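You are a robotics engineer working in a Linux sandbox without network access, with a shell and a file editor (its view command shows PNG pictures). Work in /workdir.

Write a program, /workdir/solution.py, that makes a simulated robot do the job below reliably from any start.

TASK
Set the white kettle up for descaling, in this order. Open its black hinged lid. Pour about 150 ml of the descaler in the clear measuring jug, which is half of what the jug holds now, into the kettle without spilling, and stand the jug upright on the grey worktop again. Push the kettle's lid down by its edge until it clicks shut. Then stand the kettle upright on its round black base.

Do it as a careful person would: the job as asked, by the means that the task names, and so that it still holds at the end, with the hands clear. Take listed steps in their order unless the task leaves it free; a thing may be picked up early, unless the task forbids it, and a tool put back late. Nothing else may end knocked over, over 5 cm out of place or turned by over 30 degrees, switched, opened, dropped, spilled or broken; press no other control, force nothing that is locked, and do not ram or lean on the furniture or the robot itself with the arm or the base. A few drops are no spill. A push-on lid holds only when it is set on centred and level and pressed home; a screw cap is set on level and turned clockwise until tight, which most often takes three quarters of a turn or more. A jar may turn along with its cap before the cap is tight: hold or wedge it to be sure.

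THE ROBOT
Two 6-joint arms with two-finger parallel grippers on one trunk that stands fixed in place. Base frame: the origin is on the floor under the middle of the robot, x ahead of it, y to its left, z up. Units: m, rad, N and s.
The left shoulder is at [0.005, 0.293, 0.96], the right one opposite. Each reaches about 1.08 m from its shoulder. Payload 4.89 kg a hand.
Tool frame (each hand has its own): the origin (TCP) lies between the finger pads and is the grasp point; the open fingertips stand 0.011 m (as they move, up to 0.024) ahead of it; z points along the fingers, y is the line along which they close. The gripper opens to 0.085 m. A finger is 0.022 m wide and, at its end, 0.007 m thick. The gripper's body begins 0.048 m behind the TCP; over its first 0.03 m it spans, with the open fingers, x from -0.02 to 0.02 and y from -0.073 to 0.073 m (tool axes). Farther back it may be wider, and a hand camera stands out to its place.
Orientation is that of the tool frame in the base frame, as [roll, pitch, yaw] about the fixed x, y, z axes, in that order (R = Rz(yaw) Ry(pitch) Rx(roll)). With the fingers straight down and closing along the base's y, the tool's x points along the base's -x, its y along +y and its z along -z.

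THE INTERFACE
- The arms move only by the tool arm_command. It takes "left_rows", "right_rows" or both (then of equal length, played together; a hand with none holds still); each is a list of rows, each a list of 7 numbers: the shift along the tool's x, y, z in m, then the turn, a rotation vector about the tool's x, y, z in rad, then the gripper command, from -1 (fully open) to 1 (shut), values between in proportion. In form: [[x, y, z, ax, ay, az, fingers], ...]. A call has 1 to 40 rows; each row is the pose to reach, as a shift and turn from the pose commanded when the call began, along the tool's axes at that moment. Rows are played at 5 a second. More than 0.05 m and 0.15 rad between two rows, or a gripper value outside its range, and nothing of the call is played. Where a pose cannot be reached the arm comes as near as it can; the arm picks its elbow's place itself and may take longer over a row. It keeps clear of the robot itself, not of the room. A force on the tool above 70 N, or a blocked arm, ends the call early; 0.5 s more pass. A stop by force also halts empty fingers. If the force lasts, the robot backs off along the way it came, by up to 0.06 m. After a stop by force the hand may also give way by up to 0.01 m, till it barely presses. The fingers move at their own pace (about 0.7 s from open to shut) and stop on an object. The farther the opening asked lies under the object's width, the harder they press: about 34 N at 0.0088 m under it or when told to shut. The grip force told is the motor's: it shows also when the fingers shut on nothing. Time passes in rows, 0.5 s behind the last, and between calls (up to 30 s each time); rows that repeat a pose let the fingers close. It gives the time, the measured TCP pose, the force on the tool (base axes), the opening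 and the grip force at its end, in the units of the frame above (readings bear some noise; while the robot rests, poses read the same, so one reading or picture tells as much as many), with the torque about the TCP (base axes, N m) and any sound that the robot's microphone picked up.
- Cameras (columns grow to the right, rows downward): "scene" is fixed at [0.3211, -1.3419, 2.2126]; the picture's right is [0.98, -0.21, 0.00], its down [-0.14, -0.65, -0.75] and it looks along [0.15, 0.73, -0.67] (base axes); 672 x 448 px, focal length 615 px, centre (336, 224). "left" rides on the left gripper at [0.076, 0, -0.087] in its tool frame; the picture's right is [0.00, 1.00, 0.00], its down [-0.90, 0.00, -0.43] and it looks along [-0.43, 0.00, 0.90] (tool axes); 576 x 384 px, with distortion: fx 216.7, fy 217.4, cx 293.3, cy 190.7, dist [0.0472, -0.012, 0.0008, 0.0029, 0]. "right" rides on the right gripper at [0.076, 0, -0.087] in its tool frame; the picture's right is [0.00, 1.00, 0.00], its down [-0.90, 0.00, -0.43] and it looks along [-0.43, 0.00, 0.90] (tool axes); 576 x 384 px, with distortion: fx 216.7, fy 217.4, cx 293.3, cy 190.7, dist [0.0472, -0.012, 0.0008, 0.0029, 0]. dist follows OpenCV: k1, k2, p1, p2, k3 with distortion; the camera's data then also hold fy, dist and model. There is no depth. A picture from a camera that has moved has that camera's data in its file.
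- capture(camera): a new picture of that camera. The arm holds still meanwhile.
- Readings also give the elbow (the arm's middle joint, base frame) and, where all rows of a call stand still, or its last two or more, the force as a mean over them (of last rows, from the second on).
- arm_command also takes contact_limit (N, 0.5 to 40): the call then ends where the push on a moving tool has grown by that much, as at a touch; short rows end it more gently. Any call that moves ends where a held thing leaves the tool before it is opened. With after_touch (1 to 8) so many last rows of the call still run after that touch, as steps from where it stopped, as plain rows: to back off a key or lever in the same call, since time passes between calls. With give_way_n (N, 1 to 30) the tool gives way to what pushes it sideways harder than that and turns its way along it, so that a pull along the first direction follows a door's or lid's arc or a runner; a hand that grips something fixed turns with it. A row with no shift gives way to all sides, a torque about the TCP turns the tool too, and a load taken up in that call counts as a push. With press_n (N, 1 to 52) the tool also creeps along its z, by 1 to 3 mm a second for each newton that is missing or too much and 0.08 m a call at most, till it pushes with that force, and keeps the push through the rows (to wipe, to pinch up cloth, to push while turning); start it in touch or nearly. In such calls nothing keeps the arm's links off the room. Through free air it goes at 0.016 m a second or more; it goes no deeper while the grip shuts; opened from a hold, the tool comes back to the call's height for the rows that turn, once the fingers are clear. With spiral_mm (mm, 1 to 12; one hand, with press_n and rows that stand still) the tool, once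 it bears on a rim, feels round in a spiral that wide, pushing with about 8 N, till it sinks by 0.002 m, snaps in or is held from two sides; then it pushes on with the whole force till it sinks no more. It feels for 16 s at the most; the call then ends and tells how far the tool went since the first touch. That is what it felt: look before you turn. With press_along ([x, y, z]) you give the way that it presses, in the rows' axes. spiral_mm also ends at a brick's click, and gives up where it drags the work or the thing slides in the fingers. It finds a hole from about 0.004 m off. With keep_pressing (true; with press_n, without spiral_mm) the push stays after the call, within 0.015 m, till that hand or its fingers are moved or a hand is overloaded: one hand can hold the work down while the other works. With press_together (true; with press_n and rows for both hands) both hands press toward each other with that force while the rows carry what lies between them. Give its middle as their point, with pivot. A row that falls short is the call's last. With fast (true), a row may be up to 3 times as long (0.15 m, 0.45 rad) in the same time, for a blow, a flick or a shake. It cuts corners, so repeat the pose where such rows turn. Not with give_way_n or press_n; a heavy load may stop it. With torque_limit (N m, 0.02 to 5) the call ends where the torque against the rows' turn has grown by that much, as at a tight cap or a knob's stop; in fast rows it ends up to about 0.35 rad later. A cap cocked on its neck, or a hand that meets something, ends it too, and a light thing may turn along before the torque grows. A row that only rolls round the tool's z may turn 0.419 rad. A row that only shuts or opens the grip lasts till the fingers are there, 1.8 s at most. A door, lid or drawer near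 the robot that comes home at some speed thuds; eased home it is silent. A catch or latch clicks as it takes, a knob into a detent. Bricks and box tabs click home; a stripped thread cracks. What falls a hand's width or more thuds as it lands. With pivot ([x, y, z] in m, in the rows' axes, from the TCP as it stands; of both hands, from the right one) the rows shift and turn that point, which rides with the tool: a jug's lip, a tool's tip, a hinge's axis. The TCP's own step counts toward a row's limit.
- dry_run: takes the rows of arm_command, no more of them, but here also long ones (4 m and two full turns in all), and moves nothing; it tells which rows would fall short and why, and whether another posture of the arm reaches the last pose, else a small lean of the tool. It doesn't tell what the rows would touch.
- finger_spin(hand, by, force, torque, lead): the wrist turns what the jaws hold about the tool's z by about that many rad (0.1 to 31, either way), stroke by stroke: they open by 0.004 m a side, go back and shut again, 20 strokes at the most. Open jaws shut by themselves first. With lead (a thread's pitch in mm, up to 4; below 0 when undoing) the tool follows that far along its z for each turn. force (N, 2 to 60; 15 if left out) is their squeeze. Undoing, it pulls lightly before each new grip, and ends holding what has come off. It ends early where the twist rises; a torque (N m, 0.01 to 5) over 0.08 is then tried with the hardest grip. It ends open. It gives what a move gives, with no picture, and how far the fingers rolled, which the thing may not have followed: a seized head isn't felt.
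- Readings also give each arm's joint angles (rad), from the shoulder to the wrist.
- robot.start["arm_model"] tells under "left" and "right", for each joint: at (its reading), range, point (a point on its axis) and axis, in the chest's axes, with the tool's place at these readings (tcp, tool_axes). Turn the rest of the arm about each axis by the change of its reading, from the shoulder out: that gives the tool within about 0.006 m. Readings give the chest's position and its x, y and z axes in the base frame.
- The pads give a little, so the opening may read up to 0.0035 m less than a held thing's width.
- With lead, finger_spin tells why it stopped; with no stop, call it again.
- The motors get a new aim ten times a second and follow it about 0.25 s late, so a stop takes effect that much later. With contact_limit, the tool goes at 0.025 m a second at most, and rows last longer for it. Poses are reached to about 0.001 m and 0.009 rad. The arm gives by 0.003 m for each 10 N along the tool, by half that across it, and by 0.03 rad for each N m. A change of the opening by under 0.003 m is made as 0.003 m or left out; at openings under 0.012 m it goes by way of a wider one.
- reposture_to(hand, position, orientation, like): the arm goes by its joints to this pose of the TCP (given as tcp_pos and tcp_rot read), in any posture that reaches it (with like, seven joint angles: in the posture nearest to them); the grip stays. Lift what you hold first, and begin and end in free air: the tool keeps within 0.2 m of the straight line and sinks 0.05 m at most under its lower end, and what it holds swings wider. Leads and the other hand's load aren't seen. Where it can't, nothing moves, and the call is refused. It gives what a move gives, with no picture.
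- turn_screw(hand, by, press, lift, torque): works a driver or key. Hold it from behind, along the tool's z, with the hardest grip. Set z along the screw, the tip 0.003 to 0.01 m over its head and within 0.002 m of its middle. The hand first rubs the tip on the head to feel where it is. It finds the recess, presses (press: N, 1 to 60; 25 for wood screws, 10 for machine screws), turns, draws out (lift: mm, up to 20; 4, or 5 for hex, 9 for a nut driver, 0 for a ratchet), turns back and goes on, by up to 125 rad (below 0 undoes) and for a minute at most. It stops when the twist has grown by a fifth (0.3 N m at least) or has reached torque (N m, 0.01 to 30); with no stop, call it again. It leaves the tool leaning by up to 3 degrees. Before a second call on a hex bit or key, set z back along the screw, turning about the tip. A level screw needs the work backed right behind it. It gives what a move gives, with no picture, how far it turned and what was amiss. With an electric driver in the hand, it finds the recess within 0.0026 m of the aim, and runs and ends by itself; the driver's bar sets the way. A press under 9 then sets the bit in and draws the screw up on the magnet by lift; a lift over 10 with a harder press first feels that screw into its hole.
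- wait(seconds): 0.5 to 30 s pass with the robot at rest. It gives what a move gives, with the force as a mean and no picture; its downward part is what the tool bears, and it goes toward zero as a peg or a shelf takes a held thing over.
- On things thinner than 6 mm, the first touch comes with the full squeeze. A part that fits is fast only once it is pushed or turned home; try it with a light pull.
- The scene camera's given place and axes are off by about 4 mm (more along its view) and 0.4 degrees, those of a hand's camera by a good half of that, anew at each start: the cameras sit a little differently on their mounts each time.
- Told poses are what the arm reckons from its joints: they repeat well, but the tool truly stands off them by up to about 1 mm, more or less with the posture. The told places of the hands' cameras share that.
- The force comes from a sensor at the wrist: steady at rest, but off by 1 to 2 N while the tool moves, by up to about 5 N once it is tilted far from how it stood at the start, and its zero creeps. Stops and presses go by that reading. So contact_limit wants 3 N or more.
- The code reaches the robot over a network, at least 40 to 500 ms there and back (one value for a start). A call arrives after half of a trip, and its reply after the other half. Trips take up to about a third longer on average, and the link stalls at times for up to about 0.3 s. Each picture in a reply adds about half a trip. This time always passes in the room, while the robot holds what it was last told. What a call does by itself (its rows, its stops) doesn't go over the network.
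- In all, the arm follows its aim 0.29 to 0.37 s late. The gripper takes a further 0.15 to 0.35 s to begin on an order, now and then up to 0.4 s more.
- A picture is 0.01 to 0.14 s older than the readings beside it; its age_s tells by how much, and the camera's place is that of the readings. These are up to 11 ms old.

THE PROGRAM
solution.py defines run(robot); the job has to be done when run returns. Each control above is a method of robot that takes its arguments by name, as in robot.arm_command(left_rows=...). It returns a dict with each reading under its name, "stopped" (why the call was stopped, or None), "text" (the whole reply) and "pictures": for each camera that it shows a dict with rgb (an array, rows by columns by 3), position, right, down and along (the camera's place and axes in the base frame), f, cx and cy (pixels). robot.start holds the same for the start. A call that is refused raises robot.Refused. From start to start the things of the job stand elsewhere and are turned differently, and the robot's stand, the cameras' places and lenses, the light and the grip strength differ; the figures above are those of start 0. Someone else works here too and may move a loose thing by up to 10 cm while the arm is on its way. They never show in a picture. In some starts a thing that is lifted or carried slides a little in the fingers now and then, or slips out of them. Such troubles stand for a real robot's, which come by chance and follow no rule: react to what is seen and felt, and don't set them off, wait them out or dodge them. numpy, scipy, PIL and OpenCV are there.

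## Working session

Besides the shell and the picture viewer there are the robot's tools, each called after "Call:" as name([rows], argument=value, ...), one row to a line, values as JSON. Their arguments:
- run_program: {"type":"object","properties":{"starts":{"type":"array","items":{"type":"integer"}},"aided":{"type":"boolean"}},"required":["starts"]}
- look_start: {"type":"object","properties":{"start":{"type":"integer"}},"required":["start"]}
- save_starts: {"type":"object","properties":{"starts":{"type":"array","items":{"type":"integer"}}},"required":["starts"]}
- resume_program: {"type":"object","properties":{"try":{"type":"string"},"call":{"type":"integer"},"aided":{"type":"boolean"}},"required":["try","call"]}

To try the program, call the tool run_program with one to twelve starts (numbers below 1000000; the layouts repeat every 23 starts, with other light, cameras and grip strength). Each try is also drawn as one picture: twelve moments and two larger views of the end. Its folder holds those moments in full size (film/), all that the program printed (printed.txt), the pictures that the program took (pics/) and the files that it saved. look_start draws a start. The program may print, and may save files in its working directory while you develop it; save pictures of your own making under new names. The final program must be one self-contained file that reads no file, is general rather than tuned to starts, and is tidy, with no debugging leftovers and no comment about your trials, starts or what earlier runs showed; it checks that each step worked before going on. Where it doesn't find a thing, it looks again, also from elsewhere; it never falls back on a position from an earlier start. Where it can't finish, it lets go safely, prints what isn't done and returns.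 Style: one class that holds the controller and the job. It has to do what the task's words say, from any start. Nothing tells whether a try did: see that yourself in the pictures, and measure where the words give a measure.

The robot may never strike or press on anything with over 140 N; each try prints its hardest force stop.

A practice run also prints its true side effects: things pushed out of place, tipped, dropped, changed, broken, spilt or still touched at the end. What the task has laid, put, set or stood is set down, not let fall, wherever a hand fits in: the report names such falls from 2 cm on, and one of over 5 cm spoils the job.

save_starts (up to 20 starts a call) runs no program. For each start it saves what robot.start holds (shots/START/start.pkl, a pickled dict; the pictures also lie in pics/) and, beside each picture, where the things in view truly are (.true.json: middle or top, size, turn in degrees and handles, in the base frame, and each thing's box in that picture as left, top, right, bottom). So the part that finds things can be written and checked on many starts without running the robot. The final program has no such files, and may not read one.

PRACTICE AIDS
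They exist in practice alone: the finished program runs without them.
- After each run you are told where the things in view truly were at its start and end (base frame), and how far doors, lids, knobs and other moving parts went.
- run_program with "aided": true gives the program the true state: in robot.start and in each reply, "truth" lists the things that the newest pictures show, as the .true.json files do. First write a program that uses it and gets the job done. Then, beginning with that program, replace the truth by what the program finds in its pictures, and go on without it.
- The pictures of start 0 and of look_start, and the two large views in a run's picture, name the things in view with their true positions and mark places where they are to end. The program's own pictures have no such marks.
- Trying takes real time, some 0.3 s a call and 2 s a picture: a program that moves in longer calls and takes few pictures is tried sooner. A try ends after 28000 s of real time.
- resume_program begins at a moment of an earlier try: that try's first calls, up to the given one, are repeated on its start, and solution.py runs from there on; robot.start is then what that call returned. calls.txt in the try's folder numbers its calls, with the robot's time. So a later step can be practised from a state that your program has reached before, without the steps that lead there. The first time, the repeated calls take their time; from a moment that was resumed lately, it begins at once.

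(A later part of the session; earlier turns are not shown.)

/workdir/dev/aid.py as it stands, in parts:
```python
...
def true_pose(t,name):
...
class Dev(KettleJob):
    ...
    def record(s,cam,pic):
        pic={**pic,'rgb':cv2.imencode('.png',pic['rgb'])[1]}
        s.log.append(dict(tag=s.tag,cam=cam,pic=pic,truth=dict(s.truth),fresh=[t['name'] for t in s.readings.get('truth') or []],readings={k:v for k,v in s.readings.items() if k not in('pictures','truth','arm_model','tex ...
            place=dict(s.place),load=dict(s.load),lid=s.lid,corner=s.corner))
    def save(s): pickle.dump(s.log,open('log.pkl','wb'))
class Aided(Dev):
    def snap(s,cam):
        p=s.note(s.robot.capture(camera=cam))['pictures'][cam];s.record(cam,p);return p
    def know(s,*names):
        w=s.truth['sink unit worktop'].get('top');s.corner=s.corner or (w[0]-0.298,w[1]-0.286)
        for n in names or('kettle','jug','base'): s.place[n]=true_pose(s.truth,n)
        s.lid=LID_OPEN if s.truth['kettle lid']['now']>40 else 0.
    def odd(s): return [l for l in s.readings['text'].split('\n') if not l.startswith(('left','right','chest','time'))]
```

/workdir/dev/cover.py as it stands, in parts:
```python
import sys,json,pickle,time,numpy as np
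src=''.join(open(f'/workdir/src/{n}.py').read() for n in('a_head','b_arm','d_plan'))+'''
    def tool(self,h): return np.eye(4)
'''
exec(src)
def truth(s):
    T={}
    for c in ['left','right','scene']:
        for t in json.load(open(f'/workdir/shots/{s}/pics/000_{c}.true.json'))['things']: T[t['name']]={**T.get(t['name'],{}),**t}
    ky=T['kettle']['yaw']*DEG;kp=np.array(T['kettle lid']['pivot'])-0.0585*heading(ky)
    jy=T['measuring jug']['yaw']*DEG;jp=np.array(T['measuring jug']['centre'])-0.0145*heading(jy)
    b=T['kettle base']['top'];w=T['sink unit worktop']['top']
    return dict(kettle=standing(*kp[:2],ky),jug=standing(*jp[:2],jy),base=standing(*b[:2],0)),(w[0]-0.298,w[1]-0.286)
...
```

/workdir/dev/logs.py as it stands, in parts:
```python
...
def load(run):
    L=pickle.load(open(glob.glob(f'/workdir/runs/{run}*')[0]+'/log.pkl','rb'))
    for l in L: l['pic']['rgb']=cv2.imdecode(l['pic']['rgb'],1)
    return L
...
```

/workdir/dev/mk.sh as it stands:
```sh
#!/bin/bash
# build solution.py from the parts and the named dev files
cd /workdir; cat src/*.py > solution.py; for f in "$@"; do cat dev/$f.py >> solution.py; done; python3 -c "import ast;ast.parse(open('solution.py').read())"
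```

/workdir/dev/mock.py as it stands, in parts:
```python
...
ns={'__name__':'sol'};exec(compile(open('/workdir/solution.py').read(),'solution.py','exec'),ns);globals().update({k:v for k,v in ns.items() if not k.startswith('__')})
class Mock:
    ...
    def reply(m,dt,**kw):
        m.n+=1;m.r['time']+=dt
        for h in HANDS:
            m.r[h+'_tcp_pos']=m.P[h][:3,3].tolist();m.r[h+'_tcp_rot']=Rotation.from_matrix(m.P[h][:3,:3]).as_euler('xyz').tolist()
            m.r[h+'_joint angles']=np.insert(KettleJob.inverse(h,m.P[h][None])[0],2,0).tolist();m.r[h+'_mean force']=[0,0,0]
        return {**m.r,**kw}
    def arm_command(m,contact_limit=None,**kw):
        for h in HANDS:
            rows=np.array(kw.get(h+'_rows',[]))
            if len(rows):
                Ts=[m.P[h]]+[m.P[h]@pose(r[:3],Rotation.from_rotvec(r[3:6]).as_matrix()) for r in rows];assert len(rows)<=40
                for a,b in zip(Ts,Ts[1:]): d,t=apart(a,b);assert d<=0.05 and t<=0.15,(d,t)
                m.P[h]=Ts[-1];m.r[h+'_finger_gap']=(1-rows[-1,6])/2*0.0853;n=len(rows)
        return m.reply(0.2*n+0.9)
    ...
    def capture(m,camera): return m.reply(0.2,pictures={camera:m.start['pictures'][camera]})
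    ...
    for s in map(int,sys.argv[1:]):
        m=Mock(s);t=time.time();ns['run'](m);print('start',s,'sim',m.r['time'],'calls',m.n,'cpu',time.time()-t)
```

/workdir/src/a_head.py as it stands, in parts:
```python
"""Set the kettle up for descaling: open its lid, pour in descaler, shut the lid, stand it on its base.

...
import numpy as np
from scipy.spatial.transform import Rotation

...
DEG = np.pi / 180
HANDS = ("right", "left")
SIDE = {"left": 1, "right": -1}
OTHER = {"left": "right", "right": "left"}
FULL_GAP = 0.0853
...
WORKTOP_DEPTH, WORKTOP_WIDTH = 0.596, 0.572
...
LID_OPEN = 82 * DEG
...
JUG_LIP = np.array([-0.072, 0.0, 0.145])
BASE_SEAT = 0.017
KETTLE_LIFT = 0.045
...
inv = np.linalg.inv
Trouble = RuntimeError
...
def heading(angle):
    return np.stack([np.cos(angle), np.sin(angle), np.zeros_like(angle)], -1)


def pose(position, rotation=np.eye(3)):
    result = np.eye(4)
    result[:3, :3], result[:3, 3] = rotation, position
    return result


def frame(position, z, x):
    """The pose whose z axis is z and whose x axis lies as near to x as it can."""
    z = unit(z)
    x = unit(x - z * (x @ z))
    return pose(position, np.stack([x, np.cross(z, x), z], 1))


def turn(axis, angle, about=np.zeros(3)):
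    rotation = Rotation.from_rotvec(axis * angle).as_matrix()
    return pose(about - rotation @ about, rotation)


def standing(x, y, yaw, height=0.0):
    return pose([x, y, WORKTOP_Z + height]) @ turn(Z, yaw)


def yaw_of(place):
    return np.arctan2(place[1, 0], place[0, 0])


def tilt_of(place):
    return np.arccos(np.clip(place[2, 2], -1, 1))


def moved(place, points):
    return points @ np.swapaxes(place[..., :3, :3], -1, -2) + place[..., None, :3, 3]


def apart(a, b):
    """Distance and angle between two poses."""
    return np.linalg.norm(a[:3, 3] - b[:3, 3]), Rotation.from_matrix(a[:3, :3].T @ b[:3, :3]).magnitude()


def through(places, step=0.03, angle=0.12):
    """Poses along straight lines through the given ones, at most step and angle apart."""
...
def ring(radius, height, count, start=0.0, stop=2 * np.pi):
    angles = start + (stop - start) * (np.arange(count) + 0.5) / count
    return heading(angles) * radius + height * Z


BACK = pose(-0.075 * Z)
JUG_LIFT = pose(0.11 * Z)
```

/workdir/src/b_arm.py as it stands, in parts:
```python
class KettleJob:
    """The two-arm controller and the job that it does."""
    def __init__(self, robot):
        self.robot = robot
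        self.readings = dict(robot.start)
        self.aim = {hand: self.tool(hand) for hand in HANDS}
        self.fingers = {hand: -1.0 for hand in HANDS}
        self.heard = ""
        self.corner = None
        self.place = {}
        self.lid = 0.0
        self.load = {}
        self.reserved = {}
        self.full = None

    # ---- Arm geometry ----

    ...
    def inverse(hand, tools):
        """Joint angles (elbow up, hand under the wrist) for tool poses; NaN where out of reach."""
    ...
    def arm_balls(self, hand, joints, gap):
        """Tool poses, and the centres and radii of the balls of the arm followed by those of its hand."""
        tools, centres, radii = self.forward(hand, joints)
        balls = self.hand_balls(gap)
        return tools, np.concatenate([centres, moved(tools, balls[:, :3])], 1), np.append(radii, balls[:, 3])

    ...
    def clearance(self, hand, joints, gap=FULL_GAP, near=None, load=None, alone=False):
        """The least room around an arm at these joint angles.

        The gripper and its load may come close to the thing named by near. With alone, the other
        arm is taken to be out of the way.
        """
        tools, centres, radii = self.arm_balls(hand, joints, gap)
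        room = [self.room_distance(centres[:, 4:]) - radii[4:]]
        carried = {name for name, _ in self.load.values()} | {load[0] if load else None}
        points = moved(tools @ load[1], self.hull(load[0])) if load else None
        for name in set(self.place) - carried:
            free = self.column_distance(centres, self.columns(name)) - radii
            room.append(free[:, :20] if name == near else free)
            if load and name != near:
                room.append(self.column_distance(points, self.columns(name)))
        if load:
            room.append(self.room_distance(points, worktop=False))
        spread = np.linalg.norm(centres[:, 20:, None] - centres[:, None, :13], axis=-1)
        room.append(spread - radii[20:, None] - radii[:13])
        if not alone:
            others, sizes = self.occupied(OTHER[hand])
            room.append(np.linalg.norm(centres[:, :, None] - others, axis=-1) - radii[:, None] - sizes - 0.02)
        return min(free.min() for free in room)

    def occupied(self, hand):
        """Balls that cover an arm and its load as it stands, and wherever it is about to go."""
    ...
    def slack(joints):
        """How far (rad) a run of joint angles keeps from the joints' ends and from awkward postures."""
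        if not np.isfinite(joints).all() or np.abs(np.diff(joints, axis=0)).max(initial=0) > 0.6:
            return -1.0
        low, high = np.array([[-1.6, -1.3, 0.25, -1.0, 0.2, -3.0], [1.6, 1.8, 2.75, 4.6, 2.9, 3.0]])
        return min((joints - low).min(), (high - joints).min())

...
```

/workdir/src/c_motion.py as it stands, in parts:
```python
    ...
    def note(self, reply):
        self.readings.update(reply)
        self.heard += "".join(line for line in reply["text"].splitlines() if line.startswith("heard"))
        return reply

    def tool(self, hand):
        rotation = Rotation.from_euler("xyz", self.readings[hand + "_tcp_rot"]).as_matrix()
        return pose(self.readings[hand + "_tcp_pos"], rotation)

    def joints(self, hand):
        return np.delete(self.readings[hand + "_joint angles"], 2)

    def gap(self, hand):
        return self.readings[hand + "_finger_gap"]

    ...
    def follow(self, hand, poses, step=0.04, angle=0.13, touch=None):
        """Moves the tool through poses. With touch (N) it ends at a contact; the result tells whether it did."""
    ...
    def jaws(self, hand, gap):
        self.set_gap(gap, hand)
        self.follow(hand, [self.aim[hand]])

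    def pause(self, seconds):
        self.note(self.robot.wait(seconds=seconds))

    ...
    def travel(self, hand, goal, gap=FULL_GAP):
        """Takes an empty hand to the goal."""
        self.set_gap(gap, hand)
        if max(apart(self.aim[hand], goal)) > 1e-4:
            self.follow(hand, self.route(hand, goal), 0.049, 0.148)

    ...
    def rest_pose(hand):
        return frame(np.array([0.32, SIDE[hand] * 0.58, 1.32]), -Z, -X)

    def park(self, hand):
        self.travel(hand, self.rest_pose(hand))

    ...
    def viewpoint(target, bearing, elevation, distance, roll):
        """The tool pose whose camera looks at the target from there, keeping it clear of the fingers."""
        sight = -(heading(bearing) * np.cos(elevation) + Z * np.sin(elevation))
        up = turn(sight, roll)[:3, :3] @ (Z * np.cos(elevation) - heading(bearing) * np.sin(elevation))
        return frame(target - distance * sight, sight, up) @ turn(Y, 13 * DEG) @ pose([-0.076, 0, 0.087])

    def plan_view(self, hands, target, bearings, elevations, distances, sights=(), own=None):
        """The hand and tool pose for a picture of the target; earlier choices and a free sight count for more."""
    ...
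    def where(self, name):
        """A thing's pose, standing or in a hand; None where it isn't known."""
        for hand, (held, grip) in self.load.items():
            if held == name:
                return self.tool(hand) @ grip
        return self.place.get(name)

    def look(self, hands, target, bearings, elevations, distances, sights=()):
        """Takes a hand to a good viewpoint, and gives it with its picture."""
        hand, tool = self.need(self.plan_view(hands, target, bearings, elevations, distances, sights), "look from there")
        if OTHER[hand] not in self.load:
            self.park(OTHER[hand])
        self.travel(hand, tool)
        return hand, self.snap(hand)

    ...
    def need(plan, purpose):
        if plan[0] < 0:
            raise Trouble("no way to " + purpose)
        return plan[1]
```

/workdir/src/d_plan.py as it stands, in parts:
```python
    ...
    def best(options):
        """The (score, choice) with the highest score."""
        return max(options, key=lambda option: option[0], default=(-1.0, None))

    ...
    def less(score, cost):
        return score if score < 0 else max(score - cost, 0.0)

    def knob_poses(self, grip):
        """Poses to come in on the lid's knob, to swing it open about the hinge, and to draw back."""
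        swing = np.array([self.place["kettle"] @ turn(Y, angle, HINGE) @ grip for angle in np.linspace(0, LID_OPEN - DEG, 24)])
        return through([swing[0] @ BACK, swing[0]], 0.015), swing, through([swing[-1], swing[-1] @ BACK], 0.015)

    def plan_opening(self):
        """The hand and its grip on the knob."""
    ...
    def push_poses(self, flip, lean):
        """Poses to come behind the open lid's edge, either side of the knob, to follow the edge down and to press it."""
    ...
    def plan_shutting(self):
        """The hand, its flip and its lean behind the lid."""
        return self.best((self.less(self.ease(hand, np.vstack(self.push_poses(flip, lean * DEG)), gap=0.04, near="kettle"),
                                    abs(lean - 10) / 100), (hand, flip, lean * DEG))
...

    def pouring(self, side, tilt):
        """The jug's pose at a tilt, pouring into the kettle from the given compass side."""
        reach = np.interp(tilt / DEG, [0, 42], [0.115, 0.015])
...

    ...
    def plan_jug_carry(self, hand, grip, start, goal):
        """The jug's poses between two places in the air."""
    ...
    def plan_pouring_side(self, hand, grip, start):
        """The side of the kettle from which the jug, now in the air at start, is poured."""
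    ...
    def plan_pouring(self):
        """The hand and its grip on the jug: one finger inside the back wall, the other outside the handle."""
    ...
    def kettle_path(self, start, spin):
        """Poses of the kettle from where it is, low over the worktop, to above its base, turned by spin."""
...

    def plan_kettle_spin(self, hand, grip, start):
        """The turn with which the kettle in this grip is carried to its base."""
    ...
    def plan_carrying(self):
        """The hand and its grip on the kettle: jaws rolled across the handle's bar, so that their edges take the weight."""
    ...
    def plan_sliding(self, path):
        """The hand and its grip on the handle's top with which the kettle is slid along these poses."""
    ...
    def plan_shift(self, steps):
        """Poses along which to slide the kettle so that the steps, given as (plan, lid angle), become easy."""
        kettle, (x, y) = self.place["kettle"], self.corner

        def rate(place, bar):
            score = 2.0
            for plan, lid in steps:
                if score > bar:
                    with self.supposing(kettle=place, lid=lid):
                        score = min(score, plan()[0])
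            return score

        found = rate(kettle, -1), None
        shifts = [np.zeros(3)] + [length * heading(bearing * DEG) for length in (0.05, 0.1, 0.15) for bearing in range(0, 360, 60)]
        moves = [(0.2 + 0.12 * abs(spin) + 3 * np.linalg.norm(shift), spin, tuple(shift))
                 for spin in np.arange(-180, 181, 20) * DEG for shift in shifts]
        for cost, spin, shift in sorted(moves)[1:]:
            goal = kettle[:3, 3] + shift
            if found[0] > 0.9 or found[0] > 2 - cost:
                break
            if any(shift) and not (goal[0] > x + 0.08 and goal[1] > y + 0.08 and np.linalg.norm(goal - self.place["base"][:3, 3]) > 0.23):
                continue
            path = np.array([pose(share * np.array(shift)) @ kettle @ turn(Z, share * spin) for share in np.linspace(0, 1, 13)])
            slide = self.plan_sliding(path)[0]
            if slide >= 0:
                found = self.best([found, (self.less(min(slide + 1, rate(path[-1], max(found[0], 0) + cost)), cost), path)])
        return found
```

View /workdir/dev/o.png

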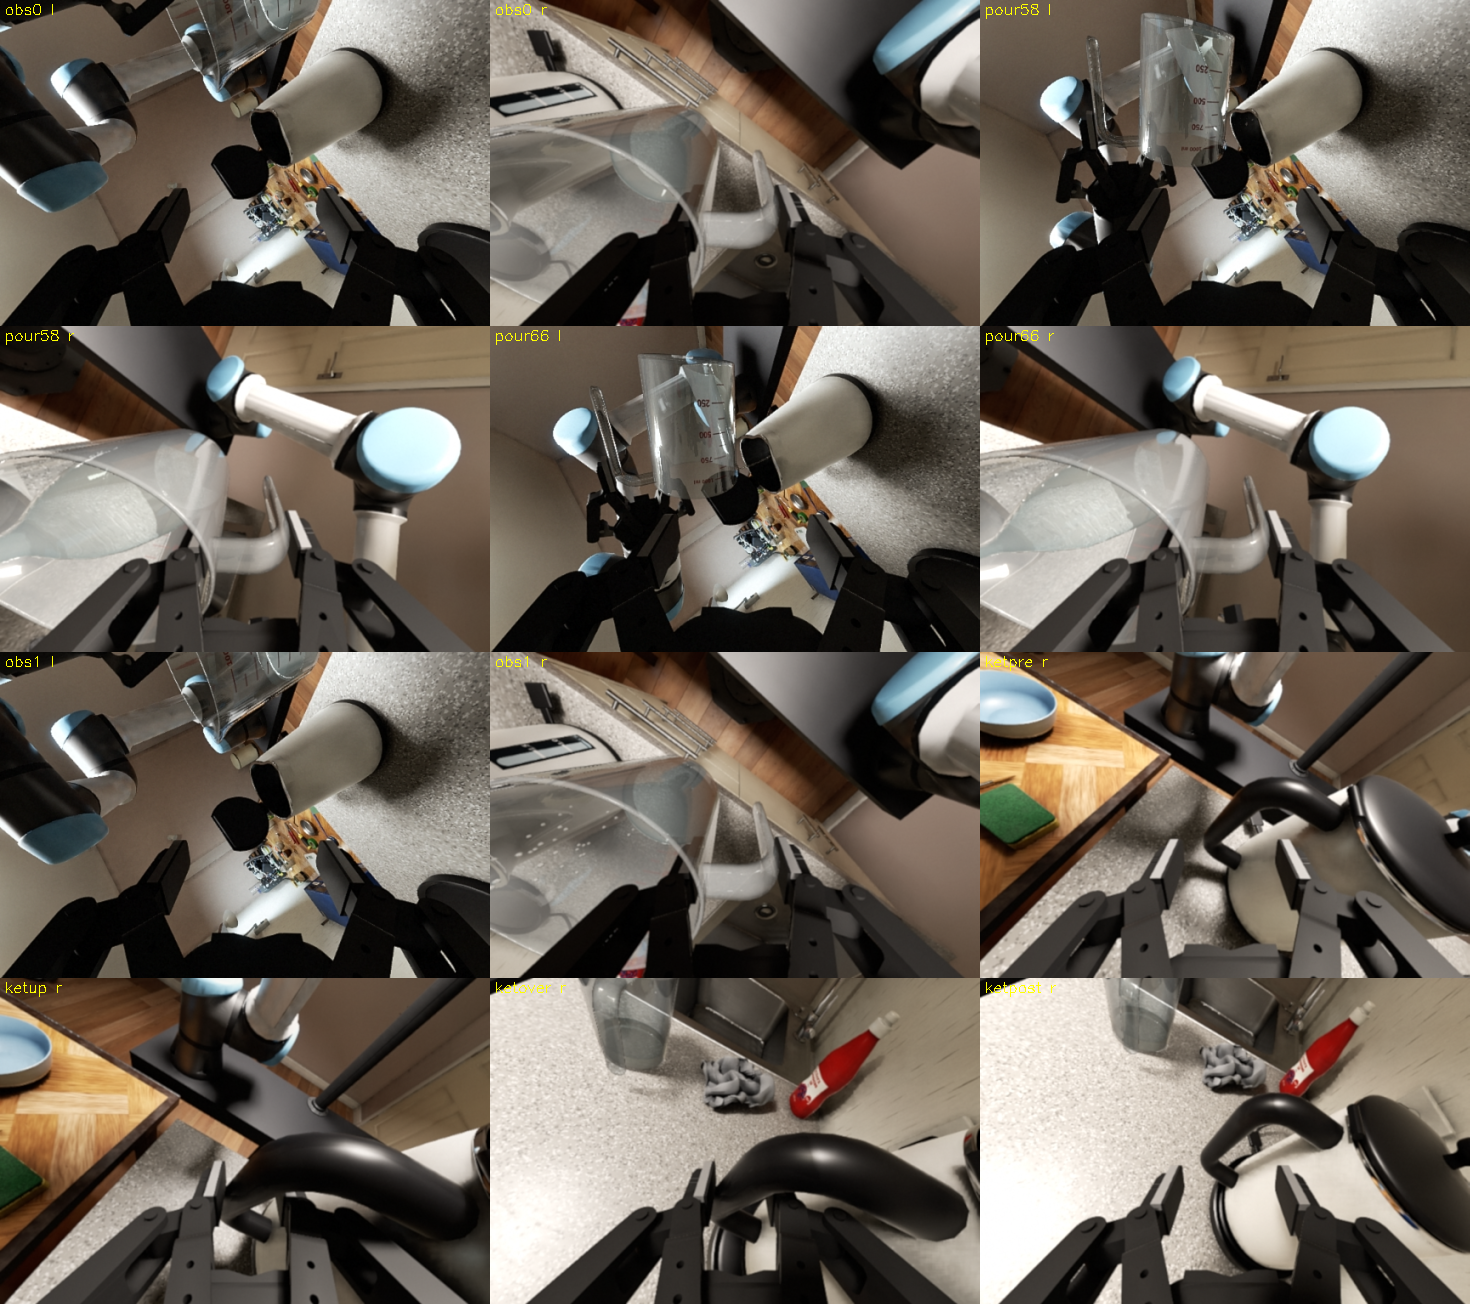

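```bash
cd /workdir; cat > src/f_job.py <<'E'
    # ---- Looking ----

    def survey(self):
        """Looks over the worktop from one place after another until everything not in a hand is found."""
        hands = [hand for hand in HANDS if hand not in self.load]
        names = [name for name in ("kettle", "base", "jug") if name not in [held for held, _ in self.load.values()]]
        views = []
        for count, (x, y, bearing) in enumerate([(0.52, -0.1, -140), (0.5, 0.14, 140), (0.7, -0.08, -110),
                                                 (0.6, 0.05, 100), (0.5, -0.05, 180), (0.62, 0.1, -160)], 1):
            hand = hands[0] if bearing < 0 else hands[-1]
            try:
                views.append(self.look([hand], np.array([x, y, 1.0]), (bearing + np.array([0, 30, -30, 60, -60])) * DEG,
                                       (65, 78) if count < 3 else (52, 65, 78), (0.42, 0.47))[1])
            except Trouble as trouble:
                print("Skipping a view:", trouble)
            if len(views) >= 3 and self.find_corner(views) and all(self.search(name, views) for name in names):
                return
        raise Trouble("not everything is to be seen")

    def inspect(self, name, hand):
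        """Looks at a standing thing from above and aside, and confirms its place."""
        place = self.place[name]
        bearings = yaw_of(place) + np.array([110, -110, 80, -80, 140, -140, 180, 40, -40]) * DEG
        height, elevations, distances = {"kettle": (0.17, (58, 72), (0.27, 0.33)), "jug": (0.06, (55, 70), (0.27, 0.33))}[name]
        target, sights = place[:3, 3] + height * Z, moved(place, ring(0.055, 0.05, 6)) if name == "jug" else ()
        hands = [hand] if self.plan_view([hand], target, bearings, elevations, distances, sights)[0] > 8 else HANDS
        _, view = self.look(hands, target, bearings, elevations, distances, sights)
        self.confirm(name, [view])
        return view

    def watch(self, hand, tools, target, bearings, elevations, sights):
        """Brings the free hand's camera to bear on the target, clear of where the working hand will go."""
        self.reserved[hand] = self.inverse(hand, np.asarray(tools))
        return self.look([OTHER[hand]], target, bearings, elevations, (0.32, 0.4), sights)[1]

    # ---- Handling ----

    def reach_for(self, hand, name, way, gap):
        """Goes to the first pose of way(), confirms the thing's place from there, and feels along the rest."""
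        self.park(OTHER[hand])
        self.travel(hand, way()[0], gap)
        self.confirm(name, [self.snap(hand)])
        self.follow(hand, way()[:1])
        if self.follow(hand, way(), 0.016, touch=6):
            raise Trouble(f"the hand met something on its way to the {name}")

    def take(self, hand, name, grip, gap, widths):
        """Grips a standing thing; the opening must then lie within widths."""
        self.reach_for(hand, name, lambda: [self.place[name] @ grip @ BACK, self.place[name] @ grip], gap)
        self.jaws(hand, 0)
        if not widths[0] < self.gap(hand) < widths[1]:
            raise Trouble(f"the grip on the {name} isn't right")

    def let_go(self, hand, gap):
        """Opens the fingers and draws the hand back along them."""
        self.jaws(hand, gap)
        self.load.pop(hand, None)
        if self.follow(hand, [self.aim[hand] @ BACK], 0.016, touch=6):
            raise Trouble("the hand caught on something as it drew back")

    def carry(self, hand, places, step=0.025, angle=0.1, touch=None):
        """Moves the held thing through these poses of its own."""
        return self.follow(hand, np.asarray(places) @ inv(self.load[hand][1]), step, angle, touch)

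    def set_down(self, hand, place):
        """Lowers the held thing on to the place till it is borne, and lets go."""
        name = self.load[hand][0]
        self.carry(hand, [pose(0.016 * Z) @ place], 0.015)
        if not self.carry(hand, [pose(-0.025 * Z) @ place], 0.004, touch=8 if name == "kettle" else 4):
            raise Trouble(f"the {name} isn't borne by anything")
        self.place[name] = place
        self.let_go(hand, 0.064 if name == "kettle" else 0.07)

    def make_easy(self, *steps):
        """Slides or turns the kettle where the steps, given as (plan, lid angle), are awkward as it stands."""
        _, path = self.plan_shift(steps)
        if path is not None:
            hand, grip = self.need(self.plan_sliding(path), "slide the kettle")
            self.take(hand, "kettle", grip, 0.05, (0.012, 0.034))
            self.follow(hand, self.place["kettle"] @ inv(path[0]) @ path @ grip, 0.008, 0.06)
            self.place["kettle"] = self.aim[hand] @ inv(grip)
            self.let_go(hand, 0.05)
            self.inspect("kettle", hand)

    def put_jug_back(self, hand):
        """Stands the held jug where it stood, or else as near to there as there is room."""
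        grip, home, (x, y) = inv(self.load[hand][1]), self.place["jug"], self.corner
        start = standing(*self.where("jug")[:2, 3], yaw_of(self.where("jug")), JUG_LIFT[2, 3])
        shifts = [np.zeros(3)] + [length * heading(bearing * DEG) for length in (0.04, 0.08, 0.14) for bearing in range(0, 360, 45)]
        options = []
        for cost, shift, spin in sorted((8 * np.linalg.norm(shift) + 0.3 * abs(spin), tuple(shift), spin)
                                        for shift in shifts for spin in np.arange(-3, 4) * 50 * DEG):
            goal = standing(*(home[:2, 3] + shift[:2]), yaw_of(home) + spin)
            if self.best(options)[0] > 1.2 - cost:
                break
            if any(shift) and not (goal[0, 3] > x + 0.075 and y + 0.075 < goal[1, 3] < y + WORKTOP_WIDTH - 0.075):
                continue
            ease = self.ease(hand, through([goal @ grip, JUG_LIFT @ goal @ grip]), gap=0.07, load=self.load[hand])
            if ease >= 0:
                carry, path = self.plan_jug_carry(hand, grip, start, JUG_LIFT @ goal)
                options.append((self.less(min(ease, carry), cost), (path, goal)))
        path, goal = self.need(self.best(options), "put the jug back")
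        self.carry(hand, [*path, pose(0.04 * Z) @ goal])
        self.confirm("jug", [self.snap(hand)], strict=False)
        self.set_down(hand, goal)

    def recover(self):
        """Sets down whatever is held, and frees the hands."""
        self.reserved = {}
        for hand in HANDS:
            if hand in self.load and self.gap(hand) < 0.012:
                del self.load[hand]
        for hand, (name, _) in list(self.load.items()):
            if name == "jug":
                self.upright(hand)
                with contextlib.suppress(Trouble):
                    self.survey()
                self.park(OTHER[hand])
                self.put_jug_back(hand)
            else:
                now, home = self.where("kettle"), self.place["kettle"]
                self.park(OTHER[hand])
                self.carry(hand, [standing(*place[:2, 3], yaw_of(place), KETTLE_LIFT) for place in (now, home)], 0.02, 0.08)
                self.set_down(hand, home)
        for hand in HANDS:
            if self.clearance(hand, self.joints(hand)[None], gap=FULL_GAP, alone=True) < 0.015:
                self.let_go(hand, min(max(self.gap(hand) + 0.022, 0.05), 0.07))

    # ---- Pouring ----

    @staticmethod
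    def volume(tilt=0.0, level=None):
        """Millilitres in the upright jug at a level, or the most that it keeps at a tilt."""
        heights = np.linspace(JUG_FLOOR, JUG_LIP[2], 284)
        radii = JUG_INSIDE + JUG_FLARE * heights
        if level is None:
            cut = np.clip((JUG_LIP[0] + (JUG_LIP[2] - heights) / np.tan(tilt)) / radii, -1, 1)
        else:
            cut = np.where(heights < level, 1.0, -1.0)
        return 1e6 * np.sum(radii ** 2 * (np.arccos(-cut) + cut * np.sqrt(1 - cut ** 2))) * (heights[1] - heights[0])

    def brim_tilt(self, millilitres):
        """The tilt at which this much comes up to the jug's lip."""
        tilts = np.linspace(80, 30, 51) * DEG
        return np.interp(millilitres, [self.volume(tilt) for tilt in tilts], tilts)

    def tip(self, hand, side, tilt, angle=0.08):
        now = tilt_of(self.where("jug"))
        self.carry(hand, [self.pouring(side, a) for a in np.linspace(now, tilt, 2 + int(abs(tilt - now) / angle))[1:]], 0.03, 0.13)

    def upright(self, hand):
        """Tips the held jug back and away from the kettle."""
        if tilt_of(self.where("jug")) > 15 * DEG:
            self.tip(hand, yaw_of(self.where("jug")), 0.0, 0.11)

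    def weigh(self, hand):
        """The time, and the lift on the resting hand in millilitres of descaler."""
        self.pause(0.5)
        return self.readings["time"], self.readings[hand + "_mean force"][2] * 1000 / 9.81

    def meter(self, hand, side, wanted):
        """Tips the jug by small steps until the wanted total is poured.

        The wrist weighs truly only while the arm rests, so what runs out during a step is reckoned
        from the flow before and after it.
        """
        left = self.full - self.poured
        tilt, limit = self.brim_tilt(left) - 3 * DEG, min(self.brim_tilt(self.full - wanted) + 8 * DEG, 77 * DEG)
        flow, last = 0.0, None
        while tilt < limit:
            self.tip(hand, side, tilt)
            rest, before, earlier = [self.weigh(hand), self.weigh(hand)], self.poured, flow
            while True:
                rest.append(self.weigh(hand))
                times, lifts = np.array(rest).T
                first, flow = np.polyfit(times[:4], lifts[:4], 1)[0], np.polyfit(times[-4:], lifts[-4:], 1)[0]
                if before == 0 and lifts[-1] - lifts[0] < 4:
                    flow = 0.0
                    break
                unseen = (0.4 * earlier + 0.65 * first) * (times[0] - last if last else 2.0)
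                self.poured = before + lifts[-1] - lifts[0] + max(unseen, 0)
                if self.poured + 1.7 * flow >= wanted - 1:
                    self.poured += 1.2 * flow
                    return
                if len(rest) >= 5 and flow < (3.5 if wanted - self.poured > 15 else 1.2) or len(rest) > 20:
                    break
            last = times[-1]
            tilt += np.clip((wanted - self.poured) / 20, 1.0, 2.5) * DEG
        raise Trouble("too little runs out of the jug")

    # ---- The job ----

    def open_lid(self):
        if self.lid:
            return
        self.make_easy((self.plan_opening, 0), (self.plan_shutting, LID_OPEN), (self.plan_carrying, 0), (self.plan_pouring, LID_OPEN))
        hand, grip = self.need(self.plan_opening(), "open the lid")
        self.take(hand, "kettle", grip, 0.05, (0.014, 0.032))
        self.follow(hand, self.knob_poses(grip)[1], 0.02, 0.08)
        self.lid = LID_OPEN
        self.let_go(hand, 0.05)
        self.inspect("kettle", hand)
        if not self.lid:
            raise Trouble("the lid didn't stay open")

    def pour(self):
        """Pours the measure, which lies between the 150 ml asked for and half of the jug's fill where those differ."""
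        if self.full and self.poured > self.measure() - 12:
            return
        self.open_lid()
        self.make_easy((self.plan_pouring, LID_OPEN))
        hand, _ = self.need(self.plan_pouring(), "pour")
        view = self.inspect("jug", hand)
        self.full = self.full or self.gauge([view])
        hand, grip = self.need(self.plan_pouring(), "pour")
        self.take(hand, "jug", grip, 0.07, (0.04, 0.058))
        self.load[hand] = "jug", inv(grip)
        self.carry(hand, [pose(0.02 * Z) @ self.place["jug"]], 0.007)
        self.confirm("jug", [self.snap(hand)])
        start = JUG_LIFT @ self.place["jug"]
        side = self.need(self.plan_pouring_side(hand, grip, start), "pour")
        self.carry(hand, self.need(self.plan_jug_carry(hand, grip, start, self.pouring(side, 0)), "carry the jug"))

        sweep = [self.pouring(side, tilt) @ grip for tilt in np.linspace(0, 74 * DEG, 5)]
        jug, kettle = self.pouring(side, 30 * DEG), self.place["kettle"]
        sights = np.vstack([moved(kettle, ring(0.06, 0.2, 8)), moved(jug, ring(0.055, 0.07, 4))])
        bearings = side + np.array([90, -90, 65, -65, 115, -115, 40, -40, 140, -140, 0, 180]) * DEG
        self.confirm("kettle", [self.watch(hand, sweep, sights.mean(0) - 0.02 * Z, bearings, (30, 42, 18, 55), sights)])
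        self.tip(hand, side, 30 * DEG)
        view = self.snap(OTHER[hand])
        self.confirm("jug", [view, self.snap(hand)])
        self.confirm("kettle", [view])
        if not self.lid:
            raise Trouble("the lid fell shut")
        self.meter(hand, side, self.measure())
        self.upright(hand)
        self.reserved = {}
        self.park(OTHER[hand])
        self.put_jug_back(hand)

    def measure(self):
        return np.sqrt(150 * self.full / 2)

    def check_pour(self):
        """Sees that the jug stands upright and that its level has sunk by the measure."""
        self.pour()
        view = self.inspect("jug", min(HANDS, key=lambda hand: apart(self.aim[hand], self.place["jug"])[0]))
        seen = self.full - self.gauge([view])
        print(f"Of {self.full:.0f} ml, {self.poured:.0f} ml were poured by weight and {seen:.0f} ml by the level.")

    def shut_lid(self):
        if not self.lid:
            return
        self.make_easy((self.plan_shutting, LID_OPEN))
        hand, flip, lean = self.need(self.plan_shutting(), "shut the lid")
        self.reach_for(hand, "kettle", lambda: self.push_poses(flip, lean)[0][:-1], 0.04)
        _, arc, press = self.push_poses(flip, lean)
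        self.heard = ""
        self.follow(hand, arc, 0.012)
        pressed = self.follow(hand, press, touch=8)
        self.lid = 0.0
        self.follow(hand, [pose(0.08 * Z) @ self.aim[hand]])
        self.inspect("kettle", hand)
        if self.lid or not (pressed or "click" in self.heard):
            raise Trouble("the lid didn't shut")

    def seated(self):
        offset = self.place["kettle"][:2, 3] - self.place["base"][:2, 3]
        return np.linalg.norm(offset) < 0.012 and tilt_of(self.place["kettle"]) < 2.5 * DEG

    def seat_kettle(self):
        self.shut_lid()
        if self.seated():
            return
        self.make_easy((self.plan_carrying, 0))
        hand, grip = self.need(self.plan_carrying(), "carry the kettle")
        self.take(hand, "kettle", grip, 0.064, (0.022, 0.052))
        self.load[hand] = "kettle", inv(grip)
        start, base = self.place["kettle"], self.place["base"]
        spin = self.need(self.plan_kettle_spin(hand, grip, start), "carry the kettle")
        path = self.kettle_path(start, spin)
        self.carry(hand, path[:1], 0.008)

        sweep = [*(path[::2] @ grip), path[-1] @ grip @ BACK]
        sights = moved(base, np.vstack([ring(0.088, 0.02, 8), ring(0.06, 0.12, 3), ring(0.06, 0.24, 3)]))
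        bearings = -SIDE[hand] * np.array([110, 90, 130, 150, 170, 190, 70]) * DEG
        view = self.watch(hand, sweep, base[:3, 3] + [-0.05, 0, 0.11], bearings, (32, 45, 58), sights)
        self.confirm("kettle", [view, self.snap(hand)])
        self.confirm("base", [view], strict=False)
        self.carry(hand, self.kettle_path(start, spin), 0.02, 0.08)
        for _ in range(3):
            view = self.snap(OTHER[hand])
            self.confirm("kettle", [view, self.snap(hand)])
            self.confirm("base", [view])
            above = self.kettle_path(start, spin)[-1]
            distance, twist = apart(self.where("kettle"), above)
            self.carry(hand, [above], 0.008, 0.04)
            if distance < 0.008 and twist < 4 * DEG:
                break
        self.set_down(hand, pose((BASE_SEAT - KETTLE_LIFT) * Z) @ above)
        self.reserved = {}
        view = self.snap(OTHER[hand])
        self.confirm("kettle", [view, self.snap(hand)])
        self.confirm("base", [view])
        if not self.seated() or self.lid:
            raise Trouble("the kettle doesn't sit on its base with the lid shut")

    def insist(self, step):
        """Tries a step, and after any trouble frees the hands, looks afresh and tries again."""
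        for attempt in range(5):
            try:
                if attempt:
                    self.recover()
                if attempt or not self.place:
                    self.survey()
                step()
                return True
            except (Trouble, self.robot.Refused) as trouble:
                print(f"Trouble at {self.readings['time']:.0f} s: {trouble}.")
        return False

    def run(self):
        steps = [("opening the lid", self.open_lid), ("pouring the descaler", self.check_pour),
                 ("shutting the lid", self.shut_lid), ("standing the kettle on its base", self.seat_kettle)]
        while steps and self.insist(steps[0][1]):
            steps.pop(0)
        for action in [self.recover] * bool(steps) + [lambda: self.park("right"), lambda: self.park("left")]:
            with contextlib.suppress(Trouble, self.robot.Refused):
                action()
        print("Not done: " + ", ".join(name for name, _ in steps) + "." if steps else "Done.")


def run(robot):
    KettleJob(robot).run()
E
python3 - <<'E'
a=open('/workdir/src/a_head.py').read()
a=a.replace("BASE_SEAT =","JUG_FLOOR, JUG_INSIDE, JUG_FLARE = 0.003, 0.0475, 0.069\nBASE_SEAT =");open('/workdir/src/a_head.py','w').write(a)
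b=open('/workdir/src/b_arm.py').read()
b=b.replace("        self.full = None\n","        self.full = None\n        self.poured = 0.0\n");open('/workdir/src/b_arm.py','w').write(b)
c=open('/workdir/src/c_motion.py').read()
c=c.replace("return self.tool(hand) @ grip","return self.aim[hand] @ grip");open('/workdir/src/c_motion.py','w').write(c)
d=open('/workdir/dev/aid.py').read()
d=d[:d.index("class Aided")]+'''class Aided(Dev):
    mock=False;dump=False
    def snap(s,cam):
        import sys;s.tag='/'.join(sys._getframe(k).f_code.co_name for k in(3,2,1))
        p=s.note(s.robot.capture(camera=cam))['pictures'][cam];s.record(cam,p);return p
    def find_corner(s,views):
        s.corner=s.corner0;return True
    def search(s,name,views):
        if not(s.mock and name in s.place):
            s.place[name]=true_pose(s.truth,name);s.lid=LID_OPEN if s.truth['kettle lid']['now']>40 else 0.
        return True
    def confirm(s,name,views,strict=True):
        if s.mock: return True
        T=true_pose(s.truth,name);D=inv(s.where(name))@T;d,a=apart(T,s.where(name))
        held=[h for h in s.load if s.load[h][0]==name]
        if d>0.004 or (a>2*DEG and name!='base'): print(s.tag.split('/')[-1][:5],name[0],'held'*len(held),np.round(D[:3,3]*1000).astype(int),np.round(Rotation.from_matrix(D[:3,:3]).as_rotvec()/DEG).astype(int),*['%.1f/%.0f'%(s.gap(h)*1000,s.readings[h+'_gripper_force']) for h in held])
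        if held:
            if name=='jug':
                E=inv(s.aim[held[0]])@T;G=s.load[held[0]][1];T=s.aim[held[0]]@G
            s.load[held[0]]=name,inv(s.aim[held[0]])@T
        else:
            if d>0.02: raise Trouble('moved '+name)
            s.place[name]=T
        if name=='kettle': s.lid=LID_OPEN if s.truth['kettle lid']['now']>40 else 0.
        return True
    def gauge(s,views): return 290.-s.poured
    def weigh(s,hand):
        t,w=super().weigh(hand)
        if s.mock:
            s.w=getattr(s,'w',0);s.w+=max(0,290-s.w-s.volume(tilt_of(s.where('jug'))))*0.13;w=s.w
        s.W.append((t,w,tilt_of(s.where('jug'))/DEG,tilt_of(true_pose(s.truth,'jug'))/DEG,s.poured));return t,w
    def save(s):
        pickle.dump(s.W,open('weights.pkl','wb'));super().save()
def dump_jug(s):
    """practice only: empties the jug on the worktop, so that the report tells what was left in it"""
    s.survey();jug=s.place['jug'];hand='left'
    _,grip=s.best((s.ease(hand,through([jug@g,JUG_LIFT@jug@g]),gap=0.07,near='jug'),g) for g in[frame(np.array([0.08,0,0.12]),-Z,f*Y) for f in(1,-1)])
    s.take(hand,'jug',grip,0.07,(0.04,0.058));s.load[hand]='jug',inv(grip);s.carry(hand,[JUG_LIFT@jug])
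    def arc(y): return [standing(0.5,0.15,y)@pose([0,0,0.25])@turn(Y,-t)@pose(-JUG_LIP) for t in np.linspace(0,100*DEG,14)]
    _,P=s.best((s.ease(hand,through(np.array([JUG_LIFT@jug]+arc(y))@grip),gap=0.05,load=s.load[hand]),arc(y)) for y in np.arange(0,360,15)*DEG)
    s.carry(hand,P);s.pause(8)
def run(robot):
    s=Aided(robot);s.W=[];s.mock=type(robot).__name__=='Mock';w=s.truth['sink unit worktop']['top'];s.corner0=(w[0]-0.298,w[1]-0.286)
    for c,p in robot.start['pictures'].items(): s.tag='start';s.record(c,p)
    try:
        s.run()
        if DUMP: dump_jug(s)
    finally: s.save()
DUMP=False
'''
open('/workdir/dev/aid.py','w').write(d)
E
dev/mk.sh aid; cd /tmp && python3 /workdir/dev/mock.py $(seq 0 22) 2>&1 | cut -c1-200 | grep -v "^Of 290" | tail -60
```

```text
Trouble at 105 s: the grip on the kettle isn't right.
Trouble at 131 s: the grip on the kettle isn't right.
Not done: opening the lid, pouring the descaler, shutting the lid, standing the kettle on its base.
start 14 sim 138.29999999999998 calls 77 cpu 1.1855854988098145
Trouble at 32 s: the grip on the kettle isn't right.
Trouble at 63 s: the grip on the kettle isn't right.
Trouble at 93 s: the grip on the kettle isn't right.
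Trouble at 124 s: the grip on the kettle isn't right.
Trouble at 154 s: the grip on the kettle isn't right.
Not done: opening the lid, pouring the descaler, shutting the lid, standing the kettle on its base.
start 15 sim 161.69999999999993 calls 77 cpu 1.2836816310882568
Trouble at 31 s: the grip on the kettle isn't right.
Trouble at 56 s: the grip on the kettle isn't right.
Trouble at 80 s: the grip on the kettle isn't right.
Trouble at 105 s: the grip on the kettle isn't right.
Trouble at 130 s: the grip on the kettle isn't right.
Not done: opening the lid, pouring the descaler, shutting the lid, standing the kettle on its base.
start 16 sim 134.5 calls 67 cpu 2.0529861450195312
Trouble at 31 s: the grip on the kettle isn't right.
Trouble at 57 s: the grip on the kettle isn't right.
Trouble at 83 s: the grip on the kettle isn't right.
Trouble at 108 s: the grip on the kettle isn't right.
Trouble at 134 s: the grip on the kettle isn't right.
Not done: opening the lid, pouring the descaler, shutting the lid, standing the kettle on its base.
start 17 sim 140.69999999999996 calls 77 cpu 1.2769606113433838
Trouble at 29 s: the grip on the kettle isn't right.
Trouble at 53 s: the grip on the kettle isn't right.
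Trouble at 76 s: the grip on the kettle isn't right.
Trouble at 100 s: the grip on the kettle isn't right.
Trouble at 123 s: the grip on the kettle isn't right.
Not done: opening the lid, pouring the descaler, shutting the lid, standing the kettle on its base.
start 18 sim 128.09999999999997 calls 67 cpu 1.2083637714385986
Trouble at 33 s: the grip on the kettle isn't right.
Trouble at 65 s: the grip on the kettle isn't right.
Trouble at 97 s: the grip on the kettle isn't right.
Trouble at 129 s: the grip on the kettle isn't right.
Trouble at 161 s: the grip on the kettle isn't right.
Not done: opening the lid, pouring the descaler, shutting the lid, standing the kettle on its base.
start 19 sim 168.6999999999999 calls 77 cpu 1.1667706966400146
Trouble at 31 s: the grip on the kettle isn't right.
Trouble at 60 s: the grip on the kettle isn't right.
Trouble at 89 s: the grip on the kettle isn't right.
Trouble at 119 s: the grip on the kettle isn't right.
Trouble at 148 s: the grip on the kettle isn't right.
Not done: opening the lid, pouring the descaler, shutting the lid, standing the kettle on its base.
start 20 sim 156.09999999999994 calls 77 cpu 1.0189170837402344
Trouble at 29 s: the grip on the kettle isn't right.
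Trouble at 55 s: the grip on the kettle isn't right.
Trouble at 81 s: the grip on the kettle isn't right.
Trouble at 107 s: the grip on the kettle isn't right.
Trouble at 134 s: the grip on the kettle isn't right.
Not done: opening the lid, pouring the descaler, shutting the lid, standing the kettle on its base.
start 21 sim 140.69999999999996 calls 77 cpu 1.30507230758667
Trouble at 35 s: the grip on the kettle isn't right.
Trouble at 76 s: the grip on the kettle isn't right.
Trouble at 117 s: the grip on the kettle isn't right.
Trouble at 158 s: the grip on the kettle isn't right.
Trouble at 199 s: the grip on the kettle isn't right.
Not done: opening the lid, pouring the descaler, shutting the lid, standing the kettle on its base.
start 22 sim 208.39999999999986 calls 86 cpu 1.1562988758087158
```

```bash
cd /workdir; python3 - <<'E'
m=open('dev/mock.py').read()
m=m.replace("m.P[h]=Ts[-1];m.r[h+'_finger_gap']=(1-rows[-1,6])/2*0.0853;n=len(rows)","""n=len(rows);g=(1-rows[-1,6])/2*0.0853;was=m.r[h+'_finger_gap']
                m.r[h+'_finger_gap']=g if g>0 else {50:0.0235,70:0.049,64:0.035}.get(round(was*1000),was)
                if contact_limit in(4,8): m.P[h]=Ts[int(n*0.4)];return m.reply(2,stopped='as much as was asked')
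                m.P[h]=Ts[-1]""")
m=m.replace("m=Mock(s);t=time.time();ns['run'](m);print('start',s,'sim',m.r['time'],'calls',m.n,'cpu',time.time()-t)","print(s,end=': ');m=Mock(s);t=time.time();ns['run'](m);print('  sim %.0f calls %d cpu %.1f'%(m.r['time'],m.n,time.time()-t))")
open('dev/mock.py','w').write(m)
E
cd /tmp && python3 /workdir/dev/mock.py $(seq 0 22) 2>&1 | sed 's/Of 290 ml, //; s/ml were poured.*//' | tr '\n' ' ' | sed 's/cpu [0-9.]*/&\n/g' | cut -c1-300
```

```text
0: 144  Done.   sim 196 calls 130 cpu 1.5
 1: 144  Done.   sim 184 calls 119 cpu 1.3
 2: 144  Done.   sim 195 calls 119 cpu 1.2
 3: 144  Done.   sim 194 calls 118 cpu 1.2
 4: 144  Done.   sim 208 calls 130 cpu 1.2
 5: 144  Done.   sim 178 calls 118 cpu 1.2
 6: 144  Done.   sim 201 calls 128 cpu 1.5
 7: Trouble at 90 s: no way to look from there. Skipping a view: no way to look from there Skipping a view: no way to look from there Skipping a view: no way to look from there Skipping a view: no way to look from there Skipping a view: no way to look from there Skipping a view: no way to look from 
 8: 144  Done.   sim 174 calls 118 cpu 1.1
 9: 144  Done.   sim 193 calls 118 cpu 1.2
 10: 144  Done.   sim 196 calls 120 cpu 1.1
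 11: 144  Done.   sim 207 calls 130 cpu 2.9
 12: 144  Done.   sim 212 calls 130 cpu 1.4
 13: 144  Done.   sim 209 calls 130 cpu 1.4
 14: 144  Done.   sim 179 calls 118 cpu 1.4
 15: 144  Done.   sim 185 calls 118 cpu 1.3
 16: 144  Done.   sim 224 calls 130 cpu 1.4
 17: 144  Done.   sim 181 calls 118 cpu 1.3
 18: 144  Done.   sim 197 calls 128 cpu 1.2
 19: 144  Done.   sim 180 calls 118 cpu 1.2
 20: 144  Done.   sim 199 calls 119 cpu 1.1
 21: 144  Done.   sim 173 calls 118 cpu 1.2
 22: 144  Done.   sim 211 calls 123 cpu 1.6
 
```

```bash
cd /workdir; python3 - <<'E'
b=open('src/b_arm.py').read()
b=b.replace('''        if not alone:
            others, sizes = self.occupied(OTHER[hand])
            room.append(np.linalg.norm(centres[:, :, None] - others, axis=-1) - radii[:, None] - sizes - 0.02)
        return''','''        others, sizes = self.parked[OTHER[hand]] if alone else self.occupied(OTHER[hand])
        room.append(cdist(centres.reshape(-1, 3), others).reshape(len(centres), len(radii), -1) - radii[:, None] - sizes - 0.01)
        return''')
b=b.replace("With alone, the other\n        arm is taken to be out of the way.","With alone, the other\n        arm is taken to be parked.")
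b=b.replace("        self.reserved = {}\n","""        self.reserved = {}
        self.parked = {}
        for hand in HANDS:
            _, centres, radii = self.arm_balls(hand, self.inverse(hand, self.rest_pose(hand)[None]), FULL_GAP)
            self.parked[hand] = centres[0], radii
""")
open('src/b_arm.py','w').write(b)
a=open('src/a_head.py').read()
a=a.replace("from scipy.spatial.transform","from scipy.spatial.distance import cdist\nfrom scipy.spatial.transform");open('src/a_head.py','w').write(a)
c=open('dev/cover.py').read()
c=c.replace("('a_head','b_arm','d_plan'))+'''\n    def tool(self,h): return np.eye(4)\n'''","('a_head','b_arm','c_motion','d_plan'))+'''\n    def tool(self,h): return np.eye(4)\n'''");open('dev/cover.py','w').write(c)
E
dev/mk.sh aid; cd /tmp; cat > /tmp/t.py <<'E'
import sys;sys.path.insert(0,'/workdir/dev')
from mock import *
import mock
np.set_printoptions(precision=2,suppress=True,linewidth=200)
o=Aided.watch
def w(s,hand,tools,target,bearings,elevations,sights):
    print(hand,'tcp',np.array(tools)[:,:3,3],'q',s.inverse(hand,np.array(tools)),target,bearings/DEG)
    s.reserved[hand]=s.inverse(hand,np.array(tools));h=OTHER[hand]
    print('parked clear',s.clearance(h,s.joints(h)[None]))
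    for b in bearings:
        print(int(b/DEG),[[(round(s.slack(s.inverse(h,T[None])),1),round(s.clearance(h,s.inverse(h,T[None])),2)) for T in [s.viewpoint(target,b,e*DEG,0.32,r*DEG) for r in(0,180)] if np.isfinite(s.inverse(h,T[None])).all()] for e in elevations].__repr__().replace('np.float64',''))
    sys.exit()
Aided.watch=w
mock.ns['run'](Mock(7))
E
python3 /tmp/t.py
```

```text
left tcp [[ 0.67 -0.08  1.14]
 [ 0.63 -0.1   1.19]
 [ 0.58 -0.12  1.24]
 [ 0.54 -0.14  1.26]
 [ 0.5  -0.16  1.28]] q [[ 0.51  0.83  0.39  1.22  1.57 -0.64]
 [ 0.65  0.65  0.65  1.46  1.85 -0.53]
 [ 0.81  0.55  0.8   1.6   2.17 -0.42]
 [ 0.94  0.51  0.95  1.76  2.51 -0.36]
 [ 1.05  0.52  1.09  1.96  2.84 -0.36]] [ 0.47 -0.17  1.1 ] [474. 294. 449. 319. 499. 269. 424. 344. 524. 244. 384. 564.]
parked clear 0.026049289588023716
474 [[((0.4), (-0.1)), ((0.6), (-0.1))], [((0.5), (-0.09)), ((0.7), (-0.07))], [((0.4), (-0.08)), ((0.5), (-0.08))], [((0.6), (-0.1)), ((0.8), (-0.08))]]
294 [[((0.7), (-0.01)), ((0.5), (-0.02))], [((0.8), (-0.03)), ((0.7), (0.01))], [((0.7), (0.02)), ((0.3), (-0.03))], [((0.8), (-0.02)), ((0.8), (0.0))]]
449 [[], [((0.2), (-0.1))], [], [((0.5), (-0.09))]]
319 [[((0.2), (0.02)), ((0.3), (-0.05))], [((0.2), (-0.02)), ((0.4), (-0.08))], [((0.2), (-0.02)), ((0.1), (-0.02))], [((0.3), (-0.05)), ((0.5), (-0.02))]]
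499 [[((0.2), (-0.08)), ((0.5), (-0.08))], [((0.3), (-0.07)), ((0.7), (-0.07))], [((0.1), (-0.06)), ((0.3), (-0.06))], [((0.5), (-0.08)), ((1.0), (-0.08))]]
269 [[((0.6), (0.01)), ((0.7), (0.06))], [((0.6), (0.04)), ((0.8), (0.02))], [((0.6), (0.0)), ((0.5), (0.04))], [((0.7), (0.06)), ((1.0), (-0.03))]]
424 [[], [], [], [((0.2), (-0.07))]]
344 [[], [], [], [((0.2), (-0.08))]]
524 [[((0.1), (-0.01)), ((0.6), (-0.07))], [((0.3), (-0.05)), ((0.8), (-0.09))], [((-0.2), (0.04)), ((0.3), (-0.03))], [((0.5), (-0.08)), ((1.1), (-0.08))]]
244 [[((0.5), (0.01)), ((0.6), (0.01))], [((0.5), (0.04)), ((0.8), (-0.03))], [((0.4), (0.01)), ((0.5), (0.05))], [((0.6), (0.03)), ((1.0), (-0.05))]]
384 [[], [], [], []]
564 [[((0.3), (-0.07))], [((0.6), (-0.08))], [], [((0.2), (-0.06)), ((0.9), (-0.09))]]
```

```bash
cd /tmp && python3 /workdir/dev/mock.py $(seq 0 22) 2>&1 | sed 's/Of 290 ml, //; s/ml were poured.*//' | tr '\n' ' ' | sed 's/cpu [0-9.]*/&\n/g' | cut -c1-200 | grep -v "144  Done"; cd /workdir; dev/mk.sh aid; echo "DUMP=True" >> solution.py
```

```text
 7: Trouble at 71 s: no free way for the right arm. Trouble at 145 s: no free way for the right arm. Trouble at 220 s: no free way for the right arm. Trouble at 294 s: no free way for the right arm. T
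 
```

```bash
cd /workdir; python3 - <<'E'
j=open('src/f_job.py').read()
j=j.replace('''        self.reserved[hand] = self.inverse(hand, np.asarray(tools))
        return self.look([OTHER[hand]], target, bearings, elevations, (0.32, 0.4), sights)[1]
''','''        self.reserved = {hand: self.inverse(hand, np.asarray(tools))}
        plan = self.plan_view([OTHER[hand]], target, bearings, elevations, (0.32, 0.4), sights)
        self.reserved = {}
        self.travel(*self.need(plan, "watch the work"))
        return self.snap(OTHER[hand])
''')
j=j.replace("        self.upright(hand)\n        self.reserved = {}\n","        self.upright(hand)\n")
j=j.replace("@ above)\n        self.reserved = {}\n","@ above)\n")
j=j.replace('hands."""\n        self.reserved = {}\n','hands."""\n')
open('src/f_job.py','w').write(j)
E
dev/mk.sh aid; cd /tmp && python3 /workdir/dev/mock.py $(seq 0 22) 2>&1 | sed 's/Of 290 ml, //; s/ml were poured.*//' | tr '\n' ' ' | sed 's/cpu [0-9.]*/&\n/g' | cut -c1-200 | grep -v "144  Done"; cd /workdir; echo "DUMP=True" >> solution.py
```

```text
 
```

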